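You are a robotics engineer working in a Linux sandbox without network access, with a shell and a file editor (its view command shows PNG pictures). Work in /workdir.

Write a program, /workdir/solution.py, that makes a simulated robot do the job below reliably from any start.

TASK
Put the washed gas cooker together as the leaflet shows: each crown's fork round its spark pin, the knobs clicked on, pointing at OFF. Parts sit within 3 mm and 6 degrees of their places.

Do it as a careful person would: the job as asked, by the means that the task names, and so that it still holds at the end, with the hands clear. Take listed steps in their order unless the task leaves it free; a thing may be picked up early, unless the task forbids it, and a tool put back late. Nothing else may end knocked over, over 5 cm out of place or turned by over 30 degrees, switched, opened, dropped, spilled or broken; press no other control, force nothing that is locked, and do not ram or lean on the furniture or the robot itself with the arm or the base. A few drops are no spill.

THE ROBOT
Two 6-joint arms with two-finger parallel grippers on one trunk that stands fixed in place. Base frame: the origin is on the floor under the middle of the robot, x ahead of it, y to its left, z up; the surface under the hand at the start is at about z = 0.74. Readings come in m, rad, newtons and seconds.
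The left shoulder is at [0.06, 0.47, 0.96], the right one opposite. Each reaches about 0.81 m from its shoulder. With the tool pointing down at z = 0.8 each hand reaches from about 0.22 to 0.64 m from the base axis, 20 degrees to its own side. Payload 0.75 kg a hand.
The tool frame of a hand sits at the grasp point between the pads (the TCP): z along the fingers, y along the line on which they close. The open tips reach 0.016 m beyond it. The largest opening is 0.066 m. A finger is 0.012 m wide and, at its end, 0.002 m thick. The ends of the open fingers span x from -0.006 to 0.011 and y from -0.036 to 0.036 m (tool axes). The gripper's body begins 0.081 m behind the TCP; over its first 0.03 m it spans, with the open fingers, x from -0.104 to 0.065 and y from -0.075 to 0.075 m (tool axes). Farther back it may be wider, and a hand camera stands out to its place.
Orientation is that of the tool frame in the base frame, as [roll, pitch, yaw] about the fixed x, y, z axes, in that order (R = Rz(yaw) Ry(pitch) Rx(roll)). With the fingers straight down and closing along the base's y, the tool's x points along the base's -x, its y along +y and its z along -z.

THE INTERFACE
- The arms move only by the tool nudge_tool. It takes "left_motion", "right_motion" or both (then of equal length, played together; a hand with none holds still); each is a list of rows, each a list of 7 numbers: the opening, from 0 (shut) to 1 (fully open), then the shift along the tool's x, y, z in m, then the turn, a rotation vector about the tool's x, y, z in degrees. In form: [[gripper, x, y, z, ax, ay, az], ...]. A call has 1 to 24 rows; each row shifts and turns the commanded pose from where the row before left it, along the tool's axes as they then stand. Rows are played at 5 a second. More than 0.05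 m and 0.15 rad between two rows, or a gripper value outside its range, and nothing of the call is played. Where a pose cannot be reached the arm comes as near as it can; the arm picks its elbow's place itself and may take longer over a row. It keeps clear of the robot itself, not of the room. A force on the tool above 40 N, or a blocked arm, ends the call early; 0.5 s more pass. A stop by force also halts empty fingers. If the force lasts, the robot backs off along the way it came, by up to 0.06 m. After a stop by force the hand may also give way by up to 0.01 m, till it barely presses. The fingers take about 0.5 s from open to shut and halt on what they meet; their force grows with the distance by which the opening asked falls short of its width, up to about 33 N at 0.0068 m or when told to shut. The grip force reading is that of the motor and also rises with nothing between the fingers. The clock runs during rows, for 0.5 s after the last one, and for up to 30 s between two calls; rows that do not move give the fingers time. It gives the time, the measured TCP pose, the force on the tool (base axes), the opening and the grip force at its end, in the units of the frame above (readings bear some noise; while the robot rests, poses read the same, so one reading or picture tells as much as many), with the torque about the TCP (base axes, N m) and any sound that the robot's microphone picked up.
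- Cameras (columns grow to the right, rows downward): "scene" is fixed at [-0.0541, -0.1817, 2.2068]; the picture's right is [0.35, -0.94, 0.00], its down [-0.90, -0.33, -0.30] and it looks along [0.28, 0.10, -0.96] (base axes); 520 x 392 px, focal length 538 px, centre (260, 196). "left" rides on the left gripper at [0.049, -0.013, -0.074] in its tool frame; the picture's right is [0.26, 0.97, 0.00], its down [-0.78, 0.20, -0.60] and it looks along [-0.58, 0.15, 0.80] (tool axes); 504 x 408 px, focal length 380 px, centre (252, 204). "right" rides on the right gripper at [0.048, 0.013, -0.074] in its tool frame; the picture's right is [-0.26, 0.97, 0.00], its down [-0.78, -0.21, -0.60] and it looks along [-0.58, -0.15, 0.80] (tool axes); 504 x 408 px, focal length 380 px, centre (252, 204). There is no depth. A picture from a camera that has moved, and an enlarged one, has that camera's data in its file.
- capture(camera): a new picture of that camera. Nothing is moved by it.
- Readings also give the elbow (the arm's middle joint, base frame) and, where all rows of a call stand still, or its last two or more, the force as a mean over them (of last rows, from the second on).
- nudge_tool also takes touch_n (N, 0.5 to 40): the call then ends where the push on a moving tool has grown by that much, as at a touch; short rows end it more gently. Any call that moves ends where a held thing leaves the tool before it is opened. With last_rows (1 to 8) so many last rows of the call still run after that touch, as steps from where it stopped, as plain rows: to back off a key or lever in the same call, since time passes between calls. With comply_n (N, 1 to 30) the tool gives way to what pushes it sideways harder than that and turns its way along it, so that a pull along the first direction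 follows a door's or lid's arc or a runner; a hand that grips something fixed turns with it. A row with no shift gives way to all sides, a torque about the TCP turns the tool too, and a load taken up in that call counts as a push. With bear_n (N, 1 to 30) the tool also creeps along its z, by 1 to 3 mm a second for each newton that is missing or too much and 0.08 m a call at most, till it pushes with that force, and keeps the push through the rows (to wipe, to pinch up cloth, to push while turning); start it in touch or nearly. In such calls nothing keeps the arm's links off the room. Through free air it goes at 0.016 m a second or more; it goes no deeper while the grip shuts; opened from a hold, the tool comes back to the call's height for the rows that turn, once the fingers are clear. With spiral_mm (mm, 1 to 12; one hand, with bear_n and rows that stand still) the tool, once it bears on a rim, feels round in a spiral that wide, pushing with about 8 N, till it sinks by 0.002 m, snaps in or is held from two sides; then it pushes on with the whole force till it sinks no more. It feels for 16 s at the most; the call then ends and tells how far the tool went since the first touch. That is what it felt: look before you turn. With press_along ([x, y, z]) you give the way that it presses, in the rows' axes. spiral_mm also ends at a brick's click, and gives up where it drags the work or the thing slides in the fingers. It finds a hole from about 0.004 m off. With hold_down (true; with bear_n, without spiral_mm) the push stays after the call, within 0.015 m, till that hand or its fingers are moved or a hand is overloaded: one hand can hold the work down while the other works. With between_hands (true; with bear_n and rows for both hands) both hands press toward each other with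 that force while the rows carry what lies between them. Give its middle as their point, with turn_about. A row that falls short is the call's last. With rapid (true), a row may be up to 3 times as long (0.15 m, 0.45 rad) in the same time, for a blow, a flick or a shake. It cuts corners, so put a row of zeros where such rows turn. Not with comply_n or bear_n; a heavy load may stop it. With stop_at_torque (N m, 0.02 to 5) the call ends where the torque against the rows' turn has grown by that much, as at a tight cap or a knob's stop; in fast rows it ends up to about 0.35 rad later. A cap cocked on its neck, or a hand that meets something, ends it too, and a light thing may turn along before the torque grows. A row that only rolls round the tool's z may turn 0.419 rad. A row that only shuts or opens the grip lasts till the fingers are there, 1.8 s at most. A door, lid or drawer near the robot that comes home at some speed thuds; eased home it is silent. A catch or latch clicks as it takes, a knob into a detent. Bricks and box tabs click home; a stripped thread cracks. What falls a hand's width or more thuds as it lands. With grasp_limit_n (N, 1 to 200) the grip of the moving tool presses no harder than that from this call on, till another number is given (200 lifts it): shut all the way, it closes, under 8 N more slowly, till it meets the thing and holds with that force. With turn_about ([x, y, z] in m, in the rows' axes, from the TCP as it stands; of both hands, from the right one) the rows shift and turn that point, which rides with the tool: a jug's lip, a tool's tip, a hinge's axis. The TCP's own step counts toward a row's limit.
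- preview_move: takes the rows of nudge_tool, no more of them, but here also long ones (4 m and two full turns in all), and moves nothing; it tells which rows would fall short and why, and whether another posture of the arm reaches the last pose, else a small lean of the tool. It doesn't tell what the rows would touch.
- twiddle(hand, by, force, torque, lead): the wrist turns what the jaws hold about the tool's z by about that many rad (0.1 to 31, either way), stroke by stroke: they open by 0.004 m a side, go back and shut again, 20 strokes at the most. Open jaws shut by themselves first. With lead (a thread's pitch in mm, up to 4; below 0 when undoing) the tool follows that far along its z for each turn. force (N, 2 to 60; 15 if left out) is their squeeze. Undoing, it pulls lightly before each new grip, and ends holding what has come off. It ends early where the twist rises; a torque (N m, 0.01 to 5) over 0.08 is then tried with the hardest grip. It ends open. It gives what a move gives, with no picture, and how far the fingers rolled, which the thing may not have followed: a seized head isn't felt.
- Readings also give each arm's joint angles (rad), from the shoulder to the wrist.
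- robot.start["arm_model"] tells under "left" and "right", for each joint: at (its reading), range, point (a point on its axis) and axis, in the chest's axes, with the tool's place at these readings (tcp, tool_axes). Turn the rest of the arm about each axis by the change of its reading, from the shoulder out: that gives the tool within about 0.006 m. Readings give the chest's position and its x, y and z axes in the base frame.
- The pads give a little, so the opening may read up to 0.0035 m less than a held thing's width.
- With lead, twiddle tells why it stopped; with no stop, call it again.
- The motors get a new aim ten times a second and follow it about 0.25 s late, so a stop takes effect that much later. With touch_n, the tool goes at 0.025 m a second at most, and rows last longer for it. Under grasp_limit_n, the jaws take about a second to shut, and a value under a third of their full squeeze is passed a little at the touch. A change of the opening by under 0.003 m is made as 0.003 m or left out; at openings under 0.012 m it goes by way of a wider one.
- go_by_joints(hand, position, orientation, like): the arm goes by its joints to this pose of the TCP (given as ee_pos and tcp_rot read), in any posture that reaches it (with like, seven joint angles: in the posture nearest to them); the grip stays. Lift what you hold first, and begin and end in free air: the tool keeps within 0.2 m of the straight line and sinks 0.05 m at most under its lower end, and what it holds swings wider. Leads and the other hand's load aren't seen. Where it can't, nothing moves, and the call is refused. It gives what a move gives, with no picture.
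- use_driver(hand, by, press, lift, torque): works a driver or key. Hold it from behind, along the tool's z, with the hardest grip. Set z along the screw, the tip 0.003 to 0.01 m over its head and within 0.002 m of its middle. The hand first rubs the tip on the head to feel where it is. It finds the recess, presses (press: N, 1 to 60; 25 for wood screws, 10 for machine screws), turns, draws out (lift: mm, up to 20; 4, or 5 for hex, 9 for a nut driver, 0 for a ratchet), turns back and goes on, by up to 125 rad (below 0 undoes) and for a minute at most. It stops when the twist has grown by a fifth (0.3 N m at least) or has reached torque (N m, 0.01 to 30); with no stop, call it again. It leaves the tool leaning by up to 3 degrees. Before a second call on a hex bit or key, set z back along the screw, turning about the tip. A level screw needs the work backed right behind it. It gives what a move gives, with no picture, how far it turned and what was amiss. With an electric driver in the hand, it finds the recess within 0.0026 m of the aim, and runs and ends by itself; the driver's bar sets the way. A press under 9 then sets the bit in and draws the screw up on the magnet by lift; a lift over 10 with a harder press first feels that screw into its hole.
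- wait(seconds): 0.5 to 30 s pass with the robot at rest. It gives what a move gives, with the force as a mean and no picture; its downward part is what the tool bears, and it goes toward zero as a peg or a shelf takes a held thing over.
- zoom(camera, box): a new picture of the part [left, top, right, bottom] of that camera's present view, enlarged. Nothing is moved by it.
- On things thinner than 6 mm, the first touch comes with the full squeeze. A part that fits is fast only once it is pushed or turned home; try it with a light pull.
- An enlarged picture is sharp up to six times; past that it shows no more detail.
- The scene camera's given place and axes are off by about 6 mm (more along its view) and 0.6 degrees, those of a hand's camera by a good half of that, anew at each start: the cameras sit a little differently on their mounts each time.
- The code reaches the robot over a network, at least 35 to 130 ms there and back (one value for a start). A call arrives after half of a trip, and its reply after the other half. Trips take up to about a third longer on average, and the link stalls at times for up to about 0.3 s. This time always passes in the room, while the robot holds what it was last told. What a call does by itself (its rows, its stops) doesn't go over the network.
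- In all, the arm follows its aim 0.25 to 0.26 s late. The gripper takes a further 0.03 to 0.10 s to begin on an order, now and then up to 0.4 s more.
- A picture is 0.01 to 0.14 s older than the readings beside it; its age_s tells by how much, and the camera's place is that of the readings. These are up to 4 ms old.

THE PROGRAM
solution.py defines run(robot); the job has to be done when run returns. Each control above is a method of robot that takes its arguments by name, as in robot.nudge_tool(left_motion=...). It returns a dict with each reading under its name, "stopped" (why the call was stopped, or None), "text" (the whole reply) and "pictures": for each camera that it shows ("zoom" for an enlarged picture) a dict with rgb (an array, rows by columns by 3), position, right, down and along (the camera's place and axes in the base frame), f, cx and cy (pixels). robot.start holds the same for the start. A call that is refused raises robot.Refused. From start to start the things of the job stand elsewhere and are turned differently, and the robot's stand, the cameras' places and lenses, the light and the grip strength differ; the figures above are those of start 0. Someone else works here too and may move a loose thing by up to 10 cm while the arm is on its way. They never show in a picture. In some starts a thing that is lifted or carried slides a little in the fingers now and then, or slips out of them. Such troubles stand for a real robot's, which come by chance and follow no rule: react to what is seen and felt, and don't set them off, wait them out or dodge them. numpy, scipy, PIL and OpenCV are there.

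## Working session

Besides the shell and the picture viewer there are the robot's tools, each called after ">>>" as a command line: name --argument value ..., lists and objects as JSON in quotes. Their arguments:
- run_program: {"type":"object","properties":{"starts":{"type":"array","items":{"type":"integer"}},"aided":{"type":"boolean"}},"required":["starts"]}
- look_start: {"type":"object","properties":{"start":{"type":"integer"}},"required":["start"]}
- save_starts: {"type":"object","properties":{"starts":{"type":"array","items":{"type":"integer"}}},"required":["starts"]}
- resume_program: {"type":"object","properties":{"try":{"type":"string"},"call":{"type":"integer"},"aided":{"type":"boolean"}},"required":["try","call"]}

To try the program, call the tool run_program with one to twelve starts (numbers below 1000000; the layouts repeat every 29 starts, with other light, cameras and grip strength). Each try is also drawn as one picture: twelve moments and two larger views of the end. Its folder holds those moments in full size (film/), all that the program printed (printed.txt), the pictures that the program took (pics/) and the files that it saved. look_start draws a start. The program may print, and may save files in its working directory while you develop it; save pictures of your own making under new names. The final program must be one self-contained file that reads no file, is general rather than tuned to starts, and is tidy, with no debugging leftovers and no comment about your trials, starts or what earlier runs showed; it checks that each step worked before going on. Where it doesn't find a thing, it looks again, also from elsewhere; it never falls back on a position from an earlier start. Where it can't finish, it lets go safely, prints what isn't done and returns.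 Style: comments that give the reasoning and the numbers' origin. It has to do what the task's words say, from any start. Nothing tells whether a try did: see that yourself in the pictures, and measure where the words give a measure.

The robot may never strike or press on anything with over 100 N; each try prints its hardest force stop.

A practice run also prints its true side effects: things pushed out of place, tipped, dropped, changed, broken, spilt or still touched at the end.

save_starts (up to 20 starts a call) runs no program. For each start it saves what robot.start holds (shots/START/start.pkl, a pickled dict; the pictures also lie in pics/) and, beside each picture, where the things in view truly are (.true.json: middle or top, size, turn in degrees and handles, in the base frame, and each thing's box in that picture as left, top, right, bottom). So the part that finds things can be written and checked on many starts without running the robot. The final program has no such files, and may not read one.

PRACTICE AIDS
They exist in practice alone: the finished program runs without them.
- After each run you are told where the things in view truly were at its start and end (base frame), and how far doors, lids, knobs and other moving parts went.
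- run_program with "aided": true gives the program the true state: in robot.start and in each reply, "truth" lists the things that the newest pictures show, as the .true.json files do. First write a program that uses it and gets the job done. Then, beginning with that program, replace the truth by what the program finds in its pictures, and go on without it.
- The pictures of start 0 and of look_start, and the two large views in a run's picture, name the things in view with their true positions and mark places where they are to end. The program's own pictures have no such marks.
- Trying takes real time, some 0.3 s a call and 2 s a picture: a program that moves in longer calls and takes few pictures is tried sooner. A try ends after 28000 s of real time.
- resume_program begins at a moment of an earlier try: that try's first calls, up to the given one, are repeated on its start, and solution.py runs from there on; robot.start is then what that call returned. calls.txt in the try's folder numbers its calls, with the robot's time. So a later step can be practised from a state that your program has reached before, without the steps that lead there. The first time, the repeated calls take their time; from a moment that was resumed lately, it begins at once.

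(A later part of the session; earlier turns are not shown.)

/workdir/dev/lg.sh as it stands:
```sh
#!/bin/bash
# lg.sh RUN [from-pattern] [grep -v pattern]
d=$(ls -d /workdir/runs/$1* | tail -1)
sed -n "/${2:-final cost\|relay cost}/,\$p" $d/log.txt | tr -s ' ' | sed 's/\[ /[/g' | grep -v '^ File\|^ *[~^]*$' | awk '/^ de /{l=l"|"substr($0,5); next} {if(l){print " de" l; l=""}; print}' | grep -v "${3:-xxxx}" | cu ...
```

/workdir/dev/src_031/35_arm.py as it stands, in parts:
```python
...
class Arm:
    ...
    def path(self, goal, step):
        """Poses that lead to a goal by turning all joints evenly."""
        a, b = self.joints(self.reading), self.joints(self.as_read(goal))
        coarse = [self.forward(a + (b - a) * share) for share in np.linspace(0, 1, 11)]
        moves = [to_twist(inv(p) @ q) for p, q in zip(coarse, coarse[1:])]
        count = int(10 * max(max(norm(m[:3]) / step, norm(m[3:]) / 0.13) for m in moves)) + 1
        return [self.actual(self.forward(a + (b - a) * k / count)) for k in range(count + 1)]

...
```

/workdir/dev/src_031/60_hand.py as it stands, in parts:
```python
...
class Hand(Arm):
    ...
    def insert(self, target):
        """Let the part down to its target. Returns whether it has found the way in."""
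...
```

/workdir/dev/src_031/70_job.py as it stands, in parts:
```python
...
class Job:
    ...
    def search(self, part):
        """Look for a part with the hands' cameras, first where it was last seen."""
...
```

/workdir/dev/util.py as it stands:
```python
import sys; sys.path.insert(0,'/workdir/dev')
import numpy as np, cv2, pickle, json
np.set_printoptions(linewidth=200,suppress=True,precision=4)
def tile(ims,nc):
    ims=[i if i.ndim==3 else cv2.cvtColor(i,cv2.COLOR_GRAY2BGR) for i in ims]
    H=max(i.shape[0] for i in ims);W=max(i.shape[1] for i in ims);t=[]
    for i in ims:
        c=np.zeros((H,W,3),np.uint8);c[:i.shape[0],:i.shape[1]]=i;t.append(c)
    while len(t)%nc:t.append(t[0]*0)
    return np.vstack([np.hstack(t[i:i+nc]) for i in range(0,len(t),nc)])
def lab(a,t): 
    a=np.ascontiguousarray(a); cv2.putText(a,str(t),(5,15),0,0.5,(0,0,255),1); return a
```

>>> run_program --starts '[17,20,21,22,23,24,25,26,27,12]' --aided true

```text
start 17: the program ran to its end; ended at 548 s after 381 calls; force stops 0; side effects: none; picture: runs/031_start17/film.png
truly, at the start (base frame, m): table-top gas cooker middle [0.325, 0.065, 0.781], turned -87.0 degrees; large flame crown middle [0.546, -0.124, 0.75], turned 149.0 degrees; large flame cap middle [0.489, -0.379, 0.746], turned -60.0 degrees; round pot support middle [0.333, 0.42, 0.763], turned -91.0 degrees; small flame crown middle [0.573, 0.295, 0.75], turned -83.0 degrees; small flame cap middle [0.528, 0.204, 0.746], turned -82.0 degrees; round pot support middle [0.52, 0.447, 0.763], turned 63.0 degrees; medium flame crown middle [0.614, 0.176, 0.75], turned 145.0 degrees; medium flame cap middle [0.505, 0.064, 0.746], turned -71.0 degrees; round pot support middle [0.295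, -0.423, 0.763], turned -11.0 degrees; gas knob middle [0.328, -0.253, 0.753], turned -76.0 degrees; gas knob middle [0.483, -0.261, 0.753], turned 150.0 degrees; gas knob middle [0.635, -0.198, 0.753], turned -65.0 degrees
truly, at the end (base frame, m): table-top gas cooker middle [0.325, 0.065, 0.781], turned -87.0 degrees; large flame crown middle [0.257, -0.009, 0.808], turned -151.0 degrees; large flame cap middle [0.489, -0.379, 0.746], turned -60.0 degrees; round pot support middle [0.333, 0.42, 0.763], turned -91.0 degrees; small flame crown middle [0.342, 0.066, 0.815], turned -87.0 degrees; small flame cap middle [0.528, 0.204, 0.746], turned -82.0 degrees; round pot support middle [0.52, 0.447, 0.763], turned 63.0 degrees; medium flame crown middle [0.35, -0.099, 0.815], turned -88.0 degrees; medium flame cap middle [0.505, 0.064, 0.746], turned -71.0 degrees; round pot support middle [0.295, -0.423, 0.763], turned -11.0 degrees; gas knob middle [0.328, -0.253, 0.753], turned -76.0 degrees; gas knob middle [0.483, -0.261, 0.753], turned 150.0 degrees; gas knob middle [0.635, -0.198, 0.753], turned -65.0 degrees
medium crown: the right arm stopped: stopped in row 15 (right hand): the held thing left the tool; the commanded pose is now the measured one
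large crown: it is not where it was
large crown: it is not where it was
large crown: it is not where it was
large crown: it is not where it was
large crown: it is not where it was
large crown: it is not where it was
large crown: it is not where it was
large crown: it is not where it was
Not done: a large crown is not on its seat.
Not done: a small cap is not on its seat.
Not done: a medium cap is not on its seat.
Not done: a large cap is not on its seat.
Not done: a pot support is not on its seat.
Not done: a pot support is not on its seat.
Not done: a pot support is not on its seat.
Not done: a knob is not on its seat.
Not done: a knob is not on its seat.
Not done: a knob is not on its seat.

start 20: the program ran to its end; ended at 1136 s after 796 calls; force stops 0; side effects: none; picture: runs/031_start20/film.png
truly, at the start (base frame, m): table-top gas cooker middle [0.361, -0.028, 0.781], turned -90.0 degrees; large flame crown middle [0.627, -0.211, 0.75], turned -113.0 degrees; large flame cap middle [0.528, -0.404, 0.746], turned 170.0 degrees; round pot support middle [0.28, 0.326, 0.763], turned 110.0 degrees; small flame crown middle [0.692, 0.184, 0.75], turned 32.0 degrees; small flame cap middle [0.642, -0.055, 0.746], turned -25.0 degrees; round pot support middle [0.455, 0.367, 0.763], turned 175.0 degrees; medium flame crown middle [0.569, 0.071, 0.75], turned -65.0 degrees; medium flame cap middle [0.548, -0.05, 0.746], turned -62.0 degrees; round pot support middle [0.303, -0.407, 0.763], turned 89.0 degrees; gas knob middle [0.522, -0.241, 0.753], turned 34.0 degrees; gas knob middle [0.453, -0.356, 0.753], turned -65.0 degrees; gas knob middle [0.576, -0.311, 0.753], turned -42.0 degrees
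truly, at the end (base frame, m): table-top gas cooker middle [0.361, -0.028, 0.781], turned -90.0 degrees; large flame crown middle [0.377, 0.136, 0.815], turned -91.0 degrees; large flame cap middle [0.371, 0.136, 0.826], turned -141.0 degrees; round pot support middle [0.374, -0.029, 0.821], turned 90.0 degrees; small flame crown middle [0.38, -0.028, 0.815], turned -89.0 degrees; small flame cap middle [0.374, -0.029, 0.826], turned -155.0 degrees; round pot support middle [0.372, 0.137, 0.821], turned 180.0 degrees; medium flame crown middle [0.38, -0.193, 0.815], turned -92.0 degrees; medium flame cap middle [0.375, -0.193, 0.826], turned -61.0 degrees; round pot support middle [0.375, -0.193, 0.821], turned 90.0 degrees; gas knob middle [0.269, 0.136, 0.813], turned -91.0 degrees; gas knob middle [0.27, -0.194, 0.813], turned -88.0 degrees; gas knob middle [0.269, -0.029, 0.813], turned -89.0 degrees

start 21: the program ran to its end; ended at 985 s after 722 calls; force stops 0; side effects: none; picture: runs/031_start21/film.png
truly, at the start (base frame, m): table-top gas cooker middle [0.378, -0.044, 0.781], turned -89.0 degrees; large flame crown middle [0.65, -0.147, 0.75], turned 21.0 degrees; large flame cap middle [0.559, -0.399, 0.746], turned -116.0 degrees; round pot support middle [0.301, 0.325, 0.763], turned 139.0 degrees; small flame crown middle [0.57, 0.192, 0.75], turned -160.0 degrees; small flame cap middle [0.569, -0.008, 0.746], turned -125.0 degrees; round pot support middle [0.481, 0.377, 0.763], turned 97.0 degrees; medium flame crown middle [0.57, 0.113, 0.75], turned -92.0 degrees; medium flame cap middle [0.563, -0.161, 0.746], turned 108.0 degrees; round pot support middle [0.343, -0.499, 0.763], turned 31.0 degrees; gas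 knob middle [0.439, -0.336, 0.753], turned 31.0 degrees; gas knob middle [0.553, -0.321, 0.753], turned -42.0 degrees; gas knob middle [0.63, -0.234, 0.753], turned -155.0 degrees
truly, at the end (base frame, m): table-top gas cooker middle [0.378, -0.044, 0.781], turned -89.0 degrees; large flame crown middle [0.393, 0.121, 0.815], turned -90.0 degrees; large flame cap middle [0.388, 0.12, 0.826], turned -44.0 degrees; round pot support middle [0.39, -0.045, 0.821], turned -179.0 degrees; small flame crown middle [0.396, -0.043, 0.815], turned -89.0 degrees; small flame cap middle [0.39, -0.043, 0.826], turned -118.0 degrees; round pot support middle [0.388, 0.12, 0.821], turned 90.0 degrees; medium flame crown middle [0.397, -0.209, 0.815], turned -90.0 degrees; medium flame cap middle [0.391, -0.21, 0.826], turned 115.0 degrees; round pot support middle [0.393, -0.208, 0.821], turned 1.0 degrees; gas knob middle [0.288, -0.21, 0.813], turned -88.0 degrees; gas knob middle [0.286, -0.045, 0.813], turned -88.0 degrees; gas knob middle [0.283, 0.12, 0.813], turned -90.0 degrees

start 22: the program ran to its end; ended at 1033 s after 747 calls; force stops 0; side effects: none; picture: runs/031_start22/film.png
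truly, at the start (base frame, m): table-top gas cooker middle [0.366, -0.036, 0.781], turned -94.0 degrees; large flame crown middle [0.622, -0.155, 0.75], turned -59.0 degrees; large flame cap middle [0.59, -0.259, 0.746], turned -121.0 degrees; round pot support middle [0.403, 0.357, 0.763], turned 117.0 degrees; small flame crown middle [0.566, 0.148, 0.75], turned 67.0 degrees; small flame cap middle [0.554, -0.039, 0.746], turned -159.0 degrees; round pot support middle [0.64, 0.287, 0.763], turned -177.0 degrees; medium flame crown middle [0.56, 0.049, 0.75], turned -64.0 degrees; medium flame cap middle [0.648, -0.061, 0.746], turned 106.0 degrees; round pot support middle [0.298, -0.397, 0.763], turned 71.0 degrees; gas knob middle [0.425, -0.369, 0.753], turned -56.0 degrees; gas knob middle [0.578, -0.44, 0.753], turned -125.0 degrees; gas knob middle [0.539, -0.353, 0.753], turned -104.0 degrees
truly, at the end (base frame, m): table-top gas cooker middle [0.365, -0.036, 0.781], turned -94.0 degrees; large flame crown middle [0.393, 0.128, 0.815], turned -95.0 degrees; large flame cap middle [0.387, 0.129, 0.826], turned -61.0 degrees; round pot support middle [0.389, 0.128, 0.821], turned 86.0 degrees; small flame crown middle [0.383, -0.037, 0.815], turned -97.0 degrees; small flame cap middle [0.378, -0.035, 0.826], turned -149.0 degrees; round pot support middle [0.379, -0.037, 0.821], turned 178.0 degrees; medium flame crown middle [0.373, -0.202, 0.815], turned -94.0 degrees; medium flame cap middle [0.367, -0.202, 0.826], turned -69.0 degrees; round pot support middle [0.367, -0.202, 0.821], turned 87.0 degrees; gas knob middle [0.274, -0.03, 0.813], turned -92.0 degrees; gas knob middle [0.263, -0.195, 0.813], turned -92.0 degrees; gas knob middle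 [0.284, 0.135, 0.813], turned -96.0 degrees

start 23: the program ran to its end; ended at 1065 s after 734 calls; force stops 0; side effects: none; picture: runs/031_start23/film.png
truly, at the start (base frame, m): table-top gas cooker middle [0.356, 0.1, 0.781], turned -91.0 degrees; large flame crown middle [0.605, -0.052, 0.75], turned 129.0 degrees; large flame cap middle [0.641, -0.173, 0.746], turned 108.0 degrees; round pot support middle [0.324, 0.443, 0.763], turned -1.0 degrees; small flame crown middle [0.592, 0.29, 0.75], turned -93.0 degrees; small flame cap middle [0.546, -0.18, 0.746], turned -52.0 degrees; round pot support middle [0.652, 0.405, 0.763], turned -100.0 degrees; medium flame crown middle [0.627, 0.083, 0.75], turned 166.0 degrees; medium flame cap middle [0.547, 0.125, 0.746], turned -165.0 degrees; round pot support middle [0.329, -0.346, 0.763], turned 83.0 degrees; gas knob middle [0.458, -0.252, 0.753], turned -145.0 degrees; gas knob middle [0.518, -0.342, 0.753], turned 53.0 degrees; gas knob middle [0.611, -0.316, 0.753], turned 38.0 degrees
truly, at the end (base frame, m): table-top gas cooker middle [0.356, 0.1, 0.781], turned -91.0 degrees; large flame crown middle [0.376, 0.264, 0.815], turned -92.0 degrees; large flame cap middle [0.371, 0.264, 0.826], turned -179.0 degrees; round pot support middle [0.371, 0.265, 0.821], turned -91.0 degrees; small flame crown middle [0.374, 0.1, 0.815], turned -90.0 degrees; small flame cap middle [0.368, 0.1, 0.826], turned -48.0 degrees; round pot support middle [0.369, 0.1, 0.821], turned 179.0 degrees; medium flame crown middle [0.37, -0.066, 0.815], turned -91.0 degrees; medium flame cap middle [0.365, -0.067, 0.826], turned 167.0 degrees; round pot support middle [0.365, -0.066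, 0.821], turned 88.0 degrees; gas knob middle [0.267, 0.266, 0.813], turned -93.0 degrees; gas knob middle [0.261, -0.063, 0.813], turned -92.0 degrees; gas knob middle [0.264, 0.102, 0.813], turned -92.0 degrees

start 24: the program ran to its end; ended at 1124 s after 815 calls; force stops 0; side effects: none; picture: runs/031_start24/film.png
truly, at the start (base frame, m): table-top gas cooker middle [0.366, -0.047, 0.781], turned -91.0 degrees; large flame crown middle [0.564, -0.168, 0.75], turned -62.0 degrees; large flame cap middle [0.647, -0.259, 0.746], turned 80.0 degrees; round pot support middle [0.306, 0.38, 0.763], turned -93.0 degrees; small flame crown middle [0.561, 0.049, 0.75], turned -177.0 degrees; small flame cap middle [0.556, -0.075, 0.746], turned -90.0 degrees; round pot support middle [0.56, 0.404, 0.763], turned -152.0 degrees; medium flame crown middle [0.636, 0.033, 0.75], turned -94.0 degrees; medium flame cap middle [0.589, 0.239, 0.746], turned 135.0 degrees; round pot support middle [0.368, -0.401, 0.763], turned -163.0 degrees; gas knob middle [0.54, -0.38, 0.753], turned 5.0 degrees; gas knob middle [0.529, -0.443, 0.753], turned 118.0 degrees; gas knob middle [0.604, -0.334, 0.753], turned 143.0 degrees
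truly, at the end (base frame, m): table-top gas cooker middle [0.366, -0.047, 0.781], turned -91.0 degrees; large flame crown middle [0.386, 0.118, 0.815], turned -89.0 degrees; large flame cap middle [0.379, 0.118, 0.826], turned 140.0 degrees; round pot support middle [0.379, -0.048, 0.821], turned 180.0 degrees; small flame crown middle [0.385, -0.047, 0.815], turned -91.0 degrees; small flame cap middle [0.379, -0.047, 0.826], turned -24.0 degrees; round pot support middle [0.38, 0.118, 0.821], turned 179.0 degrees; medium flame crown middle [0.382, -0.212, 0.815], turned -90.0 degrees; medium flame cap middle [0.376, -0.213, 0.826], turned 57.0 degrees; round pot support middle [0.377, -0.211, 0.821], turned 179.0 degrees; gas knob middle [0.274, -0.045, 0.813], turned -90.0 degrees; gas knob middle [0.272, -0.21, 0.813], turned -92.0 degrees; gas knob middle [0.277, 0.12, 0.813], turned -91.0 degrees
small cap: the fingers did not close on it

start 25: the program ran to its end; ended at 982 s after 714 calls; force stops 0; side effects: none; picture: runs/031_start25/film.png
truly, at the start (base frame, m): table-top gas cooker middle [0.37, 0.036, 0.781], turned -87.0 degrees; large flame crown middle [0.577, -0.093, 0.75], turned 108.0 degrees; large flame cap middle [0.419, -0.487, 0.746], turned -134.0 degrees; round pot support middle [0.277, 0.435, 0.763], turned 61.0 degrees; small flame crown middle [0.574, 0.243, 0.75], turned -129.0 degrees; small flame cap middle [0.66, 0.123, 0.746], turned 129.0 degrees; round pot support middle [0.506, 0.4, 0.763], turned -2.0 degrees; medium flame crown middle [0.568, 0.15, 0.75], turned -79.0 degrees; medium flame cap middle [0.601, 0.028, 0.746], turned 115.0 degrees; round pot support middle [0.308, -0.346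, 0.763], turned -176.0 degrees; gas knob middle [0.437, -0.296, 0.753], turned -100.0 degrees; gas knob middle [0.413, -0.381, 0.753], turned 12.0 degrees; gas knob middle [0.563, -0.229, 0.753], turned -112.0 degrees
truly, at the end (base frame, m): table-top gas cooker middle [0.37, 0.036, 0.781], turned -87.0 degrees; large flame crown middle [0.378, 0.202, 0.815], turned -88.0 degrees; large flame cap middle [0.372, 0.203, 0.826], turned -81.0 degrees; round pot support middle [0.372, 0.202, 0.821], turned -87.0 degrees; small flame crown middle [0.388, 0.037, 0.815], turned -90.0 degrees; small flame cap middle [0.383, 0.037, 0.826], turned 17.0 degrees; round pot support middle [0.382, 0.036, 0.821], turned 3.0 degrees; medium flame crown middle [0.396, -0.129, 0.815], turned -84.0 degrees; medium flame cap middle [0.391, -0.13, 0.826], turned 93.0 degrees; round pot support middle [0.392, -0.129, 0.821], turned -178.0 degrees; gas knob middle [0.278, 0.031, 0.813], turned -86.0 degrees; gas knob middle [0.287, -0.134, 0.813], turned -87.0 degrees; gas knob middle [0.269, 0.195, 0.813], turned -87.0 degrees
small crown: it is not where it was

start 26: the program ran to its end; ended at 464 s after 351 calls; force stops 0; side effects: none; picture: runs/031_start26/film.png
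truly, at the start (base frame, m): table-top gas cooker middle [0.416, 0.135, 0.781], turned -91.0 degrees; large flame crown middle [0.611, -0.085, 0.75], turned 176.0 degrees; large flame cap middle [0.643, -0.293, 0.746], turned 24.0 degrees; round pot support middle [0.385, 0.524, 0.763], turned -116.0 degrees; small flame crown middle [0.693, 0.283, 0.75], turned -77.0 degrees; small flame cap middle [0.6, 0.066, 0.746], turned -6.0 degrees; round pot support middle [0.57, 0.536, 0.763], turned -40.0 degrees; medium flame crown middle [0.686, 0.102, 0.75], turned -66.0 degrees; medium flame cap middle [0.707, -0.189, 0.746], turned 29.0 degrees; round pot support middle [0.383, -0.296, 0.763], turned -172.0 degrees; gas knob middle [0.535, -0.158, 0.753], turned 4.0 degrees; gas knob middle [0.532, -0.273, 0.753], turned -32.0 degrees; gas knob middle [0.591, -0.218, 0.753], turned 2.0 degrees
truly, at the end (base frame, m): table-top gas cooker middle [0.416, 0.135, 0.781], turned -91.0 degrees; large flame crown middle [0.324, 0.027, 0.808], turned -157.0 degrees; large flame cap middle [0.643, -0.293, 0.746], turned 24.0 degrees; round pot support middle [0.385, 0.524, 0.763], turned -116.0 degrees; small flame crown middle [0.433, 0.135, 0.815], turned -90.0 degrees; small flame cap middle [0.6, 0.066, 0.746], turned -6.0 degrees; round pot support middle [0.57, 0.536, 0.763], turned -40.0 degrees; medium flame crown middle [0.431, -0.031, 0.815], turned -90.0 degrees; medium flame cap middle [0.707, -0.189, 0.746], turned 29.0 degrees; round pot support middle [0.383, -0.296, 0.763], turned -172.0 degrees; gas knob middle [0.535, -0.158, 0.753], turned 4.0 degrees; gas knob middle [0.532, -0.273, 0.753], turned -32.0 degrees; gas knob middle [0.591, -0.218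, 0.753], turned 2.0 degrees
large crown: it is not where it was
large crown: it is not where it was
large crown: it is not where it was
large crown: it is not where it was
large crown: it is not where it was
large crown: it is not where it was
large crown: it is not where it was
large crown: it is not where it was
Not done: a large crown is not on its seat.
Not done: a small cap is not on its seat.
Not done: a medium cap is not on its seat.
Not done: a large cap is not on its seat.
Not done: a pot support is not on its seat.
Not done: a pot support is not on its seat.
Not done: a pot support is not on its seat.
Not done: a knob is not on its seat.
Not done: a knob is not on its seat.
Not done: a knob is not on its seat.

start 27: the program ran to its end; ended at 937 s after 671 calls; force stops 0; side effects: none; picture: runs/031_start27/film.png
truly, at the start (base frame, m): table-top gas cooker middle [0.327, 0.06, 0.781], turned -90.0 degrees; large flame crown middle [0.553, -0.069, 0.75], turned -60.0 degrees; large flame cap middle [0.593, -0.197, 0.746], turned 52.0 degrees; round pot support middle [0.284, 0.418, 0.763], turned -48.0 degrees; small flame crown middle [0.611, 0.269, 0.75], turned 98.0 degrees; small flame cap middle [0.595, 0.075, 0.746], turned 171.0 degrees; round pot support middle [0.448, 0.422, 0.763], turned -84.0 degrees; medium flame crown middle [0.501, 0.248, 0.75], turned -95.0 degrees; medium flame cap middle [0.522, 0.059, 0.746], turned 67.0 degrees; round pot support middle [0.285, -0.31, 0.763], turned 164.0 degrees; gas knob middle [0.5, -0.186, 0.753], turned 28.0 degrees; gas knob middle [0.511, -0.341, 0.753], turned 36.0 degrees; gas knob middle [0.431, -0.342, 0.753], turned 20.0 degrees
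truly, at the end (base frame, m): table-top gas cooker middle [0.327, 0.06, 0.781], turned -90.0 degrees; large flame crown middle [0.344, 0.225, 0.815], turned -89.0 degrees; large flame cap middle [0.339, 0.224, 0.826], turned 67.0 degrees; round pot support middle [0.339, 0.061, 0.821], turned -90.0 degrees; small flame crown middle [0.344, 0.06, 0.815], turned -87.0 degrees; small flame cap middle [0.338, 0.06, 0.826], turned 166.0 degrees; round pot support middle [0.337, 0.226, 0.821], turned -90.0 degrees; medium flame cap middle [0.34, -0.104, 0.826], turned 42.0 degrees; round pot support middle [0.339, -0.105, 0.821], turned -180.0 degrees; gas knob middle [0.234, 0.225, 0.813], turned -91.0 degrees; gas knob middle [0.235, 0.06, 0.813], turned -89.0 degrees; gas knob middle [0.236, -0.105, 0.813], turned -91.0 degrees
knob: it is not where it was

start 12: the program ran to its end; ended at 988 s after 704 calls; force stops 0; side effects: none; picture: runs/031_start12/film.png
truly, at the start (base frame, m): table-top gas cooker middle [0.313, -0.061, 0.781], turned -90.0 degrees; large flame crown middle [0.587, -0.143, 0.75], turned -20.0 degrees; large flame cap middle [0.531, -0.283, 0.746], turned 105.0 degrees; round pot support middle [0.289, 0.336, 0.763], turned 177.0 degrees; small flame crown middle [0.491, 0.112, 0.75], turned -125.0 degrees; small flame cap middle [0.499, -0.179, 0.746], turned 57.0 degrees; round pot support middle [0.536, 0.343, 0.763], turned 69.0 degrees; medium flame crown middle [0.493, -0.058, 0.75], turned -130.0 degrees; medium flame cap middle [0.591, 0.152, 0.746], turned -83.0 degrees; round pot support middle [0.257, -0.423, 0.763], turned -92.0 degrees; gas knob middle [0.501, -0.41, 0.753], turned 73.0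 degrees; gas knob middle [0.418, -0.455, 0.753], turned 133.0 degrees; gas knob middle [0.457, -0.349, 0.753], turned -78.0 degrees; leaflet middle [0.757, 0.003, 0.873], turned -90.0 degrees
truly, at the end (base frame, m): table-top gas cooker middle [0.313, -0.061, 0.781], turned -90.0 degrees; large flame crown middle [0.332, 0.104, 0.815], turned -91.0 degrees; large flame cap middle [0.327, 0.105, 0.826], turned 175.0 degrees; round pot support middle [0.326, -0.062, 0.821], turned 90.0 degrees; small flame crown middle [0.33, -0.062, 0.815], turned -90.0 degrees; small flame cap middle [0.325, -0.063, 0.826], turned 85.0 degrees; round pot support middle [0.325, 0.104, 0.821], turned -1.0 degrees; medium flame crown middle [0.329, -0.227, 0.815], turned -88.0 degrees; medium flame cap middle [0.323, -0.228, 0.826], turned -154.0 degrees; round pot support middle [0.324, -0.227, 0.821], turned 179.0 degrees; gas knob middle [0.221, -0.06, 0.813], turned -89.0 degrees; gas knob middle [0.22, -0.225, 0.813], turned -89.0 degrees; gas knob middle [0.222, 0.105, 0.813], turned -91.0 degrees
small crown: the fingers did not close on it
```

```bash
cd /workdir/dev; ./lg.sh 031_start26 'large crown' '    de \|stir\|blob' 170 | head -60
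```

```text
 [7/c45] seen large crown share 0.48 hits 203 [-1.7 1.4 0.2 0.1 -0. -93.2]
 [8/c46] seen knob share 0.64 hits 113 [1.9 0.9 0.1 -0. 0. 57.5]
 [9/c47] seen knob share 0.72 hits 132 [-0. 1.7 0.1 -0. 0. 94. ]
 [10/c48] seen small crown share 0.64 hits 269 [-4.8 -0.4 0.2 0. -0.1 14.9]
 [11/c49] seen pot support share 0.45 hits 205 [-1.1 3.3 0.9 -0. -0.2 49.7]
 [12/c50] seen pot support share 0.51 hits 233 [-0.2 1.8 0.6 -0.1 -0.2 63.9]
 [13/c51] seen pot support share 0.57 hits 160 [3. 1.1 0.4 0. -0.1 7.7]
small crown left final cost 2.5 lean 25 grip 0 t=40
 [14/c55] find small crown share 0.61 hits 235 [-5.7 1.9 0.4 0.3 0.2 -3.2]
 anew left True cost 2.3 lean 25 1.87
 de|[-0.7 1.4 19.5] f4 e|[3.5 -0.7 15.2] f3 |[5. -1.4 14.7] f4 |[3.3 -0.9 8.7] f4 |[2. -0.5 4.7] f3 |[1.8 -0.6 2.2] f5 |[0.2 0. -1.3] f3 
 at grasp [0.1 0.1 1.3 -0.2 1. -0.5] tip [0.2 0. -1.3]
 width 40.7 42.0
 [15/c66] held small crown share 0.57 hits 160 [-0.6 0.3 0.6 -0. -0.1 -0. ]
 [16/c68] held small crown share 0.63 hits 178 [0.1 -0. -0.1 -0. -0.1 -0. ]
 [17/c68] cooker share 0.69 hits 79 [0.1 -0.6 0.4 -0. 0. 0.1]
 de|[-1.6 -0.4 14.3] f4 e|[-2.7 0.5 6.1] f3 e|[-0.5 -2.4 5.3] f2 w|[-0.1 -3.2 5.8] f3 w|[0.8 -2.5 5.9] f2 
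 [18/c75] held small crown share 0.58 hits 164 [-0.1 0. 0. 0. 0. 0. ]
 [19/c75] cooker share 0.64 hits 48 [0.2 -0.6 -0.1 -0.2 -0.2 0. ]
 hover [0.7 -2.7 14.4 0.1 0.2 -0.1]
 de|[0.7 -2.7 5.4] f2 we|[1.6 -2.1 5.4] f4 e|[2.2 -2.4 5.4] f3 e|[2.1 -1.8 5. ] f3 e|[0.4 0.4 2. ] f4 
 mouth [0.4 0.4 11. 0.1 0.1 0. ]
 sink [-1.7 1. 2.2 0.6 0.9 0.1] [-3. 1.3 5.1]
 sink [-1.7 1.1 0.4 0.7 0.9 0.1] [-2.7 -0.1 4.7]
 end [-1.7 1.1 0.4 0.7 0.9 0.1]
 opened [-0.2 -0.2 0. ]
 [20/c88] check small crown share 0.61 hits 243 [0.5 -0.6 -0.5 -0.6 -1.2 1.2]
 [21/c88] cooker share 0.66 hits 77 [0. -0.2 0. -0.1 -0. 0. ]
 OFF SEAT [-1.4 0.8 -0.1 0.1 -0.1] 1.34
medium crown left relay cost 11.7 lean 48 grip 0 t=150
 [22/c90] find medium crown share 0.69 hits 220 [-3.8 2.1 0.9 0. -0.1 0.5]
 anew left False cost 10.5 lean 45 2.51
 de|[0.9 2. 20.7] f4 we|[3.6 -1.3 16.1] f6 |[4.4 -2.2 15.3] f4 |[2.2 -2. 8.9] f6 |[0.8 -2.2 4.9] f6 |[0.4 -1.6 1.2] f5 |[0.5 -1.6 1.1] f2 |[0.6 -1.3 0.8] f4 |[0.5 -1.4 0.
 at grasp [-1.5 -1. 0.4 -0.2 0.8 -0.3] tip [0.5 -1.4 0.6]
 width 48.8 50.0
 [23/c103] held medium crown share 0.71 hits 147 [-0.8 1.2 0.5 -0. 0.1 -0. ]
 de|[-0.1 1.3 19.9] f4 e|[1.1 -0.6 12.9] f4 |[0.7 -0.5 9.1] f1 |[0.8 -0.5 8. ] f3 |[-0. 0.9 2.7] f2 |[-0.8 1.3 0.9] f5 |[-1.3 0.7 0.9] f7 |[-1. 0.2 1.1] f10 |[-1.1 -0.1 1
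 opened [-0. 0.1 -0.1]
 [24/c118] find medium crown share 0.70 hits 238 [1.2 0. -1.7 1. -0.2 -7.9]
medium crown right final cost 0.2 lean 5 grip 0 t=100
 [25/c122] find medium crown share 0.55 hits 220 [4.5 0.9 1.9 -0.1 -0.9 -1.4]
 de|[1.3 1.1 20.5] f4 e|[1. 0.4 14. ] f3 e|[2.2 1.2 8.9] f1 |[2.4 0.4 6. ] f4 w|[2.4 0.4 5.9] f3 w|[1.5 0.9 5. ] f2 |[0.5 0.6 1.9] f2 |[0.7 0.8 1. ] f5 |[0.2 0. -0.6] f3 
 at grasp [-0.3 0.6 0.6 1.6 0.4 0. ] tip [0.2 0. -0.6]
 width 48.8 50.0
 [26/c135] held medium crown share 0.39 hits 132 [-0.5 -0.2 0.4 1.1 0.7 0.1]
 [27/c137] held medium crown share 0.51 hits 174 [0.1 0.1 -0.1 0.1 -0.1 -0.1]
 [28/c137] cooker share 0.69 hits 75 [0.7 -0.7 -0.5 -0. -0.6 0. ]
 de|[0.9 1.5 16. ] f2 |[0.9 1.5 10.6] f-0 |[0.8 0.7 9.2] f2 
 [29/c142] held medium crown share 0.44 hits 150 [-0.1 -0. 0. 0. 0.3 -0. ]
 [30/c142] cooker share 0.69 hits 64 [0.8 -0.2 -1. -0.2 -0.4 -0.1]
 hover [0.4 1.2 17.9 -0.2 0.3 -0.1]
 de|[0.5 1.2 8.9] f2 e|[0.9 1.7 8. ] f1 |[-0.1 0.3 2.2] f1 
 mouth [-0.2 0.3 11.2 -0.7 0.8 -0.1]
 sink [-0.9 -0.3 0.9 -0.8 1.1 0. ] [-1.6 0.2 2.8]
 end [-0.9 -0.3 0.9 -0.8 1.1 0. ]
 opened [0.1 0. 0.2]
 [31/c151] check medium crown share 0.56 hits 221 [1.1 0.5 -2.4 1.3 -2.4 1.9]
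 [32/c151] cooker share 0.69 hits 144 [0.2 -0.3 -0.5 -0.1 -0.3 0. ]
 OFF SEAT [-0.1 0.1 -1.2 0.5 -1.4] 2.02
large crown right relay cost 5.3 lean 30 grip 0 t=235
```

```bash
cd /workdir/dev; ./lg.sh 031_start26 'large crown right relay' '    de \|stir\|blob' 170 | head -44; cat ov.py | head -40; cat dbg.py
```

```text
large crown right relay cost 5.3 lean 30 grip 0 t=235
 [33/c153] find large crown share 0.60 hits 262 [-4.5 -3.2 1.1 0.4 0.3 0.5]
 anew right False cost 5.3 lean 30 0.74
 de|[-1.8 -0.5 18.9] f5 e|[3.8 3.4 15.4] f4 |[4.3 3.4 14.5] f4 |[2.9 2.8 9.7] f4 |[2.6 2.8 7.3] f4 e|[0.7 1.8 3.5] f3 |[-1.4 0.3 -1.2] f4 
 at grasp [1. 1.2 0.7 -0.2 0.8 0.4] tip [-1.4 0.3 -1.2]
 width 56.6 58.0
 [34/c164] held large crown share 0.57 hits 213 [-0.6 0.8 0.8 0.2 -0. -4.3]
 de|[-0.4 0.3 17.6] f2 e|[-0.3 0.4 11.5] f2 |[-0.2 0.8 8.3] f2 |[0.6 1.6 6.2] f3 |[-0.8 -0.2 1.5] f3 |[-0.8 -0.5 0.6] f5 |[-0.4 0.5 0.6] f6 |[0.1 1.3 0.5] f10 
 opened [-0.2 0.3 -0.2]
 [35/c178] find large crown share 0.60 hits 258 [0. 0.5 -1.4 1.8 0.8 4. ]
large crown left final cost 0.0 lean 0 grip 0 t=198
 [36/c182] find large crown share 0.39 hits 142 [-4. -0. 1. -0.1 -0.5 -54. ]
TROUBLE large crown it is not where it was
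 opened [0.3 -0.3 0.2]
 [37/c210] seen large crown share 0.53 hits 214 [-0.1 -0.4 -0.7 0.9 0.6 -68.1]
large crown left final cost 0.0 lean 0 grip 0 t=301
 [38/c212] find large crown share 0.39 hits 152 [-0.6 0.3 0.8 0.2 -1. -51.6]
TROUBLE large crown it is not where it was
 opened [0.1 -0.1 0.2]
 [39/c220] seen large crown share 0.52 hits 211 [0.5 -0.8 -1.2 0.4 0.2 -68.3]
large crown left final cost 0.0 lean 0 grip 0 t=320
 [40/c222] find large crown share 0.39 hits 150 [-1.6 -0.2 1.7 -0.2 -0.5 0.5]
TROUBLE large crown it is not where it was
 opened [0.2 -0.3 0.1]
 [41/c252] seen large crown share 0.55 hits 221 [-0.1 -1.5 0.3 0.9 0.9 -68. ]
large crown left final cost 0.0 lean 0 grip 0 t=343
 [42/c254] find large crown share 0.38 hits 147 [-0.3 0.3 -0.2 0.3 -1.2 -51.2]
TROUBLE large crown it is not where it was
 opened [-0.2 -0.6 0.1]
 [43/c262] seen large crown share 0.53 hits 213 [0.6 0.6 -1. 0.4 0.4 -68.1]
large crown left final cost 0.0 lean 0 grip 0 t=361
 [44/c264] find large crown share 0.37 hits 140 [-0.9 -0.2 1.5 0.2 -0.6 -51. ]
TROUBLE large crown it is not where it was
 opened [0.2 -0.3 0.2]
 [45/c292] seen large crown share 0.54 hits 217 [0.5 -0.9 -1.2 0.8 0.1 -68.2]
large crown left final cost 0.0 lean 0 grip 0 t=384
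 [46/c294] find large crown share 0.36 hits 139 [-0.8 -0.1 1.6 -0.1 -0.6 -51. ]
TROUBLE large crown it is not where it was
 opened [0.1 -0.2 0.1]
 [47/c302] seen large crown share 0.54 hits 220 [-0.1 0.3 -1.5 0.6 0. -68.2]
large crown left final cost 0.0 lean 0 grip 0 t=402
 [48/c304] find large crown share 0.38 hits 147 [-1.3 -0.1 2.1 -0.2 -0.7 -50.8]
TROUBLE large crown it is not where it was
 opened [0.2 -0.2 0.1]
import sys,cv2,glob; sys.path.insert(0,'/workdir/dev')
from util import *
d=sorted(glob.glob('/workdir/runs/'+sys.argv[1]+'*'))[-1]; ids=[]
for a in sys.argv[3:]:
    ids+=list(range(int(a.split('-')[0]),int(a.split('-')[-1])+1))
cv2.imwrite('/workdir/dev/a.png',tile([cv2.imread(f'{d}/o{i:03d}.jpg') for i in ids],int(sys.argv[2])))
# ---- dev harness
import re as _re, pickle, time as _time, os as _os, traceback as _tb
np.set_printoptions(linewidth=250,suppress=True,precision=1)
_LOG=open('log.txt','w'); _KEEP=[]; _N=[0]; _R=[None]
def T6(p): return to_twist(p)*[1e3,1e3,1e3,57.3,57.3,57.3]
def say(*a):
    print(_re.sub(r"np.float64\((.*?)\)",r"\1"," ".join(str(round(x,2) if isinstance(x,float) else x) for x in a)),file=_LOG,flush=True)
def keep(tag,*a):
    _KEEP.append((tag,[dict(rgb=x.rgb,f=x.f,centre=x.centre,camera=x.camera,given=x.given,free=np.packbits(x.free),reading=getattr(x,'reading',None)) if isinstance(x,View) else x for x in a]))
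def note(tag,part,found,prior,view,outline=None):
    _N[0]+=1; outline=outline or part.outline
    say(f'  [{_N[0]}/c{_R[0].n}] {tag} {part.name if part else ""} share {found.share:.2f} hits {found.hits:.0f}',T6(inv(prior)@found.pose))
    a=(255*(view.rgb[:,:,::-1]/255.)**.6).astype(np.uint8); a=np.ascontiguousarray(a); a[view.free==0]//=np.array([1,1,2],np.uint8)
    P,_=outline(apply(inv(found.pose),view.camera[:3,3])); uv=view.pixels(apply(found.pose,P))
    for u in np.round(uv[view.is_free(uv)]).astype(int): a[u[1],u[0]]=(0,0,255)
    cv2.putText(a,f'{_N[0]} {tag} {found.share:.2f}',(5,15),0,0.5,(0,0,255),1); cv2.imwrite(f'o{_N[0]:03d}.jpg',a,[1,93])
    keep(tag,_N[0],part.name if part else None,found.pose,prior,view,_R[0].truth)
class Spy:
    def __init__(s,r): s.r=r; s.start=r.start; s.Refused=r.Refused; s.n=0; s.truth=None; _R[0]=s
    def __getattr__(s,name):
        def f(**k):
            s.n+=1; o=getattr(s.r,name)(**k); s.truth=o.get('truth',s.truth)
            if o.get('stopped'): say('   STOP',s.n,o['stopped'],o.get('time'))
            if 'out of reach' in o.get('text',''): say('   REACH',s.n,[l for l in o['text'].split('\n') if 'out of reach' in l][0][:200])
            if o.get('heard'): say('   HEARD',s.n,repr(o.get('heard')))
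            return o
        return f
_run=run
def run(robot):
    t=_time.time()
    try: _run(Spy(robot))
    except Exception:
        say(_tb.format_exc()); print(_tb.format_exc()[-600:])
    say('calls',_R[0].n,'real',round(_time.time()-t))
    pickle.dump(_KEEP,open('keep.pkl','wb'))
```

```bash
cd /workdir/dev; python - <<'EOF'
import cv2,glob,sys
sys.path.insert(0,'.')
from util import *
import re
ims=[cv2.imread(f'/workdir/runs/031_start26/o{i:03d}.jpg') for i in (35,36,37)]
print([l for l in open('/workdir/runs/031_start17/log.txt') if 'large crown' in l and 'blob' not in l][:12])
ids=[int(re.search(r'\[(\d+)/',l).group(1)) for l in open('/workdir/runs/031_start17/log.txt') if 'large crown' in l and ' find' in l][1:4]
ims+=[cv2.imread(f'/workdir/runs/031_start17/o{i:03d}.jpg') for i in ids]
cv2.imwrite('a.png',tile(ims,3))
EOF
cat src/20_vision.py src/25_solids.py
```

```text
['  [9/c47] seen large crown share 0.51 hits 219 [  -3.3    0.2    0.1    0.1   -0.  -122.1]\n', 'large crown right relay cost 2.9 lean 10 grip 0 t=274\n', '  [36/c191] find large crown share 0.54 hits 223 [ 2.5 -4.4  0.1  0.3  0.1  1.4]\n', '  [37/c201] held large crown share 0.45 hits 170 [ 0.3 -0.1  0.   0.2  0.2 -0.5]\n', '  [38/c214] find large crown share 0.51 hits 201 [-0.2  0.  -0.9  1.4  0.7  0.4]\n', 'large crown left final cost 0.0 lean 0 grip 0 t=192\n', '  [39/c218] find large crown share 0.36 hits 140 [  -2.     1.8    1.4    0.3   -0.4 -136.2]\n', 'TROUBLE large crown it is not where it was\n', '  [40/c241] seen large crown share 0.59 hits 249 [  0.9   0.3   0.2   0.5  -0.4 -58.6]\n', 'large crown left final cost 0.0 lean 0 grip 0 t=329\n', '  [41/c245] find large crown share 0.39 hits 157 [  -1.7    0.9    1.1   -0.4   -0.4 -137.6]\n', 'TROUBLE large crown it is not where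 it was\n']
# ---------------------------------------------------------------- fitting edges

class View:
    """A picture with its camera. An outline is a function of the eye's place in a
    thing's own frame that gives points on the visible edges and their directions."""

    def __init__(self, picture):
        self.rgb, self.f = np.asarray(picture["rgb"]), picture["f"]
        self.centre = np.array([picture["cx"], picture["cy"]]) - 0.5
        axes = np.array([picture["right"], picture["down"], picture["along"]]).T
        self.given = frame(picture["position"], Rotation.from_matrix(axes).as_matrix())
        self.camera = self.given
        self.free = np.zeros(self.rgb.shape[:2], np.uint8)
        self.free[3:-3, 3:-3] = 1
        # The root evens out the contrast between black parts and bright steel.
        image = cv2.GaussianBlur(16 * np.sqrt(self.rgb.astype(np.float32) + 4), (0, 0), 0.8)
        self.gx = cv2.Sobel(image, cv2.CV_32F, 1, 0) / 8
        self.gy = cv2.Sobel(image, cv2.CV_32F, 0, 1) / 8
        self.fields = {}

    def project(self, points):
        """Pixels of points given in the camera's frame."""
        return self.centre + self.f * points[..., :2] / np.maximum(points[..., 2:], 1e-3)

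    def pixels(self, points):
        return self.project(apply(inv(self.camera), points))

    def on_plane(self, pixels, height):
        rays = np.c_[(np.atleast_2d(pixels) - self.centre) / self.f, np.ones(np.size(pixels) // 2)]
        rays = rays @ self.camera[:3, :3].T
        return self.camera[:3, 3] + rays * (height - self.camera[2, 3]) / rays[:, 2:]

    def sample(self, image, pixels):
        if not pixels.size:
            return np.zeros(pixels.shape[:2] + image.shape[2:])
        return cv2.remap(image, pixels.astype(np.float32), None, cv2.INTER_LINEAR)

    def is_free(self, pixels):
        return self.sample(self.free, pixels[None])[0] > 0

    def hide(self, points, margin=3):
        """Mask out the hull of these points (base frame) as standing in the way."""
        local = apply(inv(self.camera), points)
        pixels = self.project(local[local[:, 2] > 0.005])
        if len(pixels) > 2:
            hull = cv2.convexHull(np.clip(pixels, -5000, 5000).round().astype(np.int32))
            cv2.fillConvexPoly(self.free, hull, 0)
            cv2.polylines(self.free, [hull], True, 0, 2 * margin + 1)
        self.fields = {}

    def scale(self, pose):
        """Pixels per metre at this place."""
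        return self.f / norm(pose[:3, 3] - self.camera[:3, 3])

    def brightness(self, points):
        """The median grey value at those of the points that are in view."""
        pixels = self.pixels(points)
        values = self.sample(self.rgb, pixels[None])[0][self.is_free(pixels)]
        return float(np.median(values)) if len(values) else np.nan

    def _trace(self, local, directions):
        pixels = self.project(local)
        return pixels, unit(self.project(local + 1e-4 * directions) - pixels)

    def match(self, outline, poses, blur):
        """For each pose, how well edges in the picture run along the outline (about 0 to 1)."""
        if blur not in self.fields:
            power = (self.gx ** 2 + self.gy ** 2).mean(2) + 2.5 ** 2
            doubled = np.dstack([(self.gy ** 2 - self.gx ** 2).mean(2), (-2 * self.gx * self.gy).mean(2)])
            self.fields[blur] = cv2.GaussianBlur(doubled * (self.free / power)[..., None], (0, 0), blur)
        poses = inv(self.camera) @ np.array(poses)
        points, directions = outline(inv(poses[len(poses) // 2])[:3, 3])
        if not len(points):
            return np.zeros(len(poses))
        scores = []
        for batch in np.array_split(poses.astype(np.float32), len(poses) // 500 + 1):
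            axes = batch[:, :3, :3].transpose(0, 2, 1)
            pixels, t = self._trace(points @ axes + batch[:, None, :3, 3], directions @ axes)
            got = self.sample(self.fields[blur], pixels)
            scores.append((got[..., 0] * (t[..., 0] ** 2 - t[..., 1] ** 2)
                           + got[..., 1] * 2 * t[..., 0] * t[..., 1]).mean(1))
        return np.concatenate(scores)

    def edges(self, pixels, along, reach):
        """The offset across `along` to the likeliest edge near each pixel, and its weight."""
        across = np.stack([along[:, 1], -along[:, 0]], 1)
        steps = np.arange(-reach - 1, reach + 1.01, 0.5)
        slope = 0
        for side in (-1.5, 0, 1.5):
            at = (pixels + side * along)[:, None] + steps[None, :, None] * across[:, None]
            slope = slope + (self.sample(self.gx, at) * across[:, 0, None, None]
                             + self.sample(self.gy, at) * across[:, 1, None, None]) / 3
        slope = np.sqrt((slope ** 2).mean(2))
        a, b, c = slope[:, :-2], slope[:, 1:-1], slope[:, 2:]
        weight = np.where((b > a) & (b >= c) & (b > 1), b * b / (b * b + 9), 0)
        offset = steps[1:-1] + 0.25 * np.clip((a - c) / np.minimum(a - 2 * b + c, -1e-6), -1, 1)
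        best = np.arange(len(b)), (weight * np.exp(-0.5 * (offset / (0.6 * reach)) ** 2)).argmax(1)
        return across, offset[best], weight[best]

    def fit(self, outline, prior, spread, start=None, reaches=(6, 5, 4, 3, 3, 2, 2)):
        """Pull a pose onto the picture's edges.

        `spread` is the covariance of the pose about `prior` (or its six standard
        deviations) in the thing's own frame; `reaches` are the search widths in
        pixels, one for each round."""
        spread = np.diag(np.square(spread)) if np.ndim(spread) == 1 else spread
        stiffness = np.linalg.inv(spread)
        pose = prior if start is None else start
        for reach in reaches:
            seen = inv(self.camera) @ pose
            points, directions = outline(inv(seen)[:3, 3])
            local = apply(seen, points)
            pixels, along = self._trace(local, directions @ seen[:3, :3].T)
            keep = self.is_free(pixels) & (local[:, 2] > 0.02)
            if keep.sum() < 8:
                return Fit(pose, np.zeros((6, 6)), 0.0, 0.0)
            points, local = points[keep], local[keep]
            across, offset, weight = self.edges(pixels[keep], along[keep], reach)
            pull = np.c_[across, -(across * local[:, :2]).sum(1) / local[:, 2]] * self.f / local[:, 2:]
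            pull = pull @ seen[:3, :3]
            slopes = np.c_[pull, np.cross(points, pull)]
            away, step = to_twist(inv(prior) @ pose), np.zeros(6)
            for _ in range(5):
                trust = weight / (1 + ((offset - slopes @ step) / (0.3 * reach)) ** 2)
                information = slopes.T @ (slopes * trust[:, None])
                step = np.linalg.solve(information + stiffness, slopes.T @ (trust * offset) - stiffness @ away)
            pose = pose @ from_twist(step)
        hits = (weight * (np.abs(offset - slopes @ step) < 1)).sum()
        return Fit(pose, information, hits, hits / len(weight))


class Fit:
    """A fitted pose. `hits` counts the outline's points that lie within a pixel of
    an edge, weighted by contrast; `share` is their part of those in view."""

    def __init__(self, pose, information, hits, share):
        self.pose, self.information, self.hits, self.share = pose, information, hits, share
        # For telling models apart: up to 35 % of an outline meets edges by chance.
        self.merit = hits - 0.35 * hits / max(share, 1e-6)


def grid(pose, reach, step):
    """Poses shifted over a level square round `pose`."""
    steps = np.arange(-reach, reach + step / 2, step)
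    poses = np.tile(pose, (len(steps) ** 2, 1, 1))
    poses[:, :2, 3] += np.array(list(itertools.product(steps, steps)))
    return poses


def ring(centre, radius, count):
    """Points of a level circle, their directions and their outward normals."""
    angles = (np.arange(count) + 0.5) * 2 * np.pi / count
    out = np.c_[np.cos(angles), np.sin(angles), np.zeros(count)]
    return np.asarray(centre) + radius * out, np.cross(UP, out), out


def circle(centre, radius, count, eye=None, facing=0.0, rise=0.0):
    """A level circle. With an eye, only where the wall at it faces the eye; the
    wall's normal rises by `rise` for a cone, and a negative radius looks inward."""
    points, directions, out = ring(centre, abs(radius), count)
    if eye is None:
        return points, directions
    normals = unit(np.sign(radius) * out + rise * UP)
    keep = (normals * unit(eye - points)).sum(1) > facing
    return points[keep], directions[keep]


def line(a, b, count):
    a, b = np.array(a, float), np.array(b, float)
    return a + np.outer((np.arange(count) + 0.5) / count, b - a), np.tile(unit(b - a), (count, 1))


def rod(a, b, radius, count, eye):
    """The two sides of a round rod, as the eye sees them."""
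    points, directions = line(a, b, count)
    toward = eye - a - directions[0] * ((eye - a) @ directions[0])
    sine = radius / norm(toward)
    side = np.cross(directions[0], unit(toward)) * np.sqrt(max(0, 1 - sine ** 2))
    return [(points + radius * (sine * unit(toward) + s * side), directions) for s in (1, -1)]


def joined(edges):
    return np.vstack([e[0] for e in edges]), np.vstack([e[1] for e in edges])


# ---------------------------------------------------------------- solids

def rim(points, along, a, b, bevel, eye, crease):
    """What shows of a rounded edge between faces with the normals `a` and `b`: its
    silhouette, and with `crease` also the edge itself where both faces are in view."""
    toward = unit(eye - points)
    fa, fb = (a * toward).sum(1, keepdims=True), (b * toward).sum(1, keepdims=True)
    keep = ((fa * fb < 0) | (crease & (fa > 0.15) & (fb > 0.15)))[:, 0]
    return (points + bevel * (unit(abs(fb) * a + abs(fa) * b) - a - b))[keep], along[keep]


class Drum:
    """An upright round solid, hollow if it has a bore. Sizes are given in mm."""

    def __init__(self, radius, low, high, bore=0.0, bevel=0.0, crease=False, count=72):
        self.radius, self.low, self.high, self.bore, self.bevel = np.array([radius, low, high, bore, bevel]) * MM
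        self.crease, self.count = crease, count

    def contains(self, points):
        r, z = np.hypot(points[..., 0], points[..., 1]), points[..., 2]
        return (r < self.radius) & (r >= self.bore) & (z > self.low) & (z < self.high)

    def edges(self, eye):
        found = []
        for radius, side in ((self.radius, 1), (self.bore, -1))[:1 + (self.bore > 0)]:
            for height, face in ((self.high, UP), (self.low, -UP)):
                points, along, out = ring(height * UP, radius, self.count)
                found.append(rim(points, along, side * out, face, self.bevel, eye, False))
                if self.crease:
                    # The wall and its bevel mirror the table, so the visible edge is where the flat face begins.
                    toward = unit(eye - points)
                    keep = np.minimum((side * out * toward).sum(1), toward @ face) > 0.15
                    found.append(((points - side * self.bevel * out)[keep], along[keep]))
        if np.hypot(*eye[:2]) > 2 * self.radius:
            found += rod((self.low + self.bevel) * UP, (self.high - self.bevel) * UP, self.radius, 4, eye)
        return found

    def hulls(self):
        """Convex pieces; a thin ring is cut up, so that its opening stays free."""
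        points = np.stack([ring(z * UP, r, 24)[0] for z in (self.low, self.high) for r in (self.bore, self.radius)], 1)
        if self.bore < 0.8 * self.radius:
            return [points.reshape(-1, 3)]
        return list(np.concatenate([points, np.roll(points, 1, 0)], 1))


class Block:
    """A box between two corners (mm), turned by `yaw` about the thing's axis."""

    def __init__(self, low, high, bevel=0.0, yaw=0.0, step=2.0, crease=False):
        self.bounds, self.bevel, self.axes = np.array([low, high]) * MM, bevel * MM, rot_z(yaw)
        self.crease = crease
        lines = []
        for k, i, j in ((0, 1, 2), (1, 2, 0), (2, 0, 1)):
            for si, sj in itertools.product((0, 1), repeat=2):
                ends = self.bounds.copy()
                ends[:, i], ends[:, j] = self.bounds[si, i], self.bounds[sj, j]
                ends[:, k] += self.bevel, -self.bevel
                points, along = line(*ends, int(round((high[k] - low[k]) / step, 1)) or 1)
                faces = (2 * si - 1) * np.eye(3)[i], (2 * sj - 1) * np.eye(3)[j]
                lines.append(np.stack(np.broadcast_arrays(points, along, *faces)))
        self.lines = np.concatenate(lines, 1) @ self.axes.T

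    def contains(self, points):
        local = points @ self.axes
        return ((local > self.bounds[0]) & (local < self.bounds[1])).all(-1)

    def edges(self, eye):
        return [rim(*self.lines, self.bevel, eye, self.crease)]

    def hulls(self):
        return [np.array(list(itertools.product(*self.bounds.T))) @ self.axes.T]


def solid_outline(solids, blockers=()):
    """The outline of some solids, less what they or the `blockers` hide."""
    def outline(eye):
        points, along = joined([edge for solid in solids for edge in solid.edges(eye)])
        rays = points[:, None] + np.geomspace(3 * MM, 70 * MM, 24)[:, None] * unit(eye - points)[:, None]
        hidden = np.any([solid.contains(rays).any(1) for solid in (*solids, *blockers)], 0)
        return points[~hidden], along[~hidden]
    return outline
```

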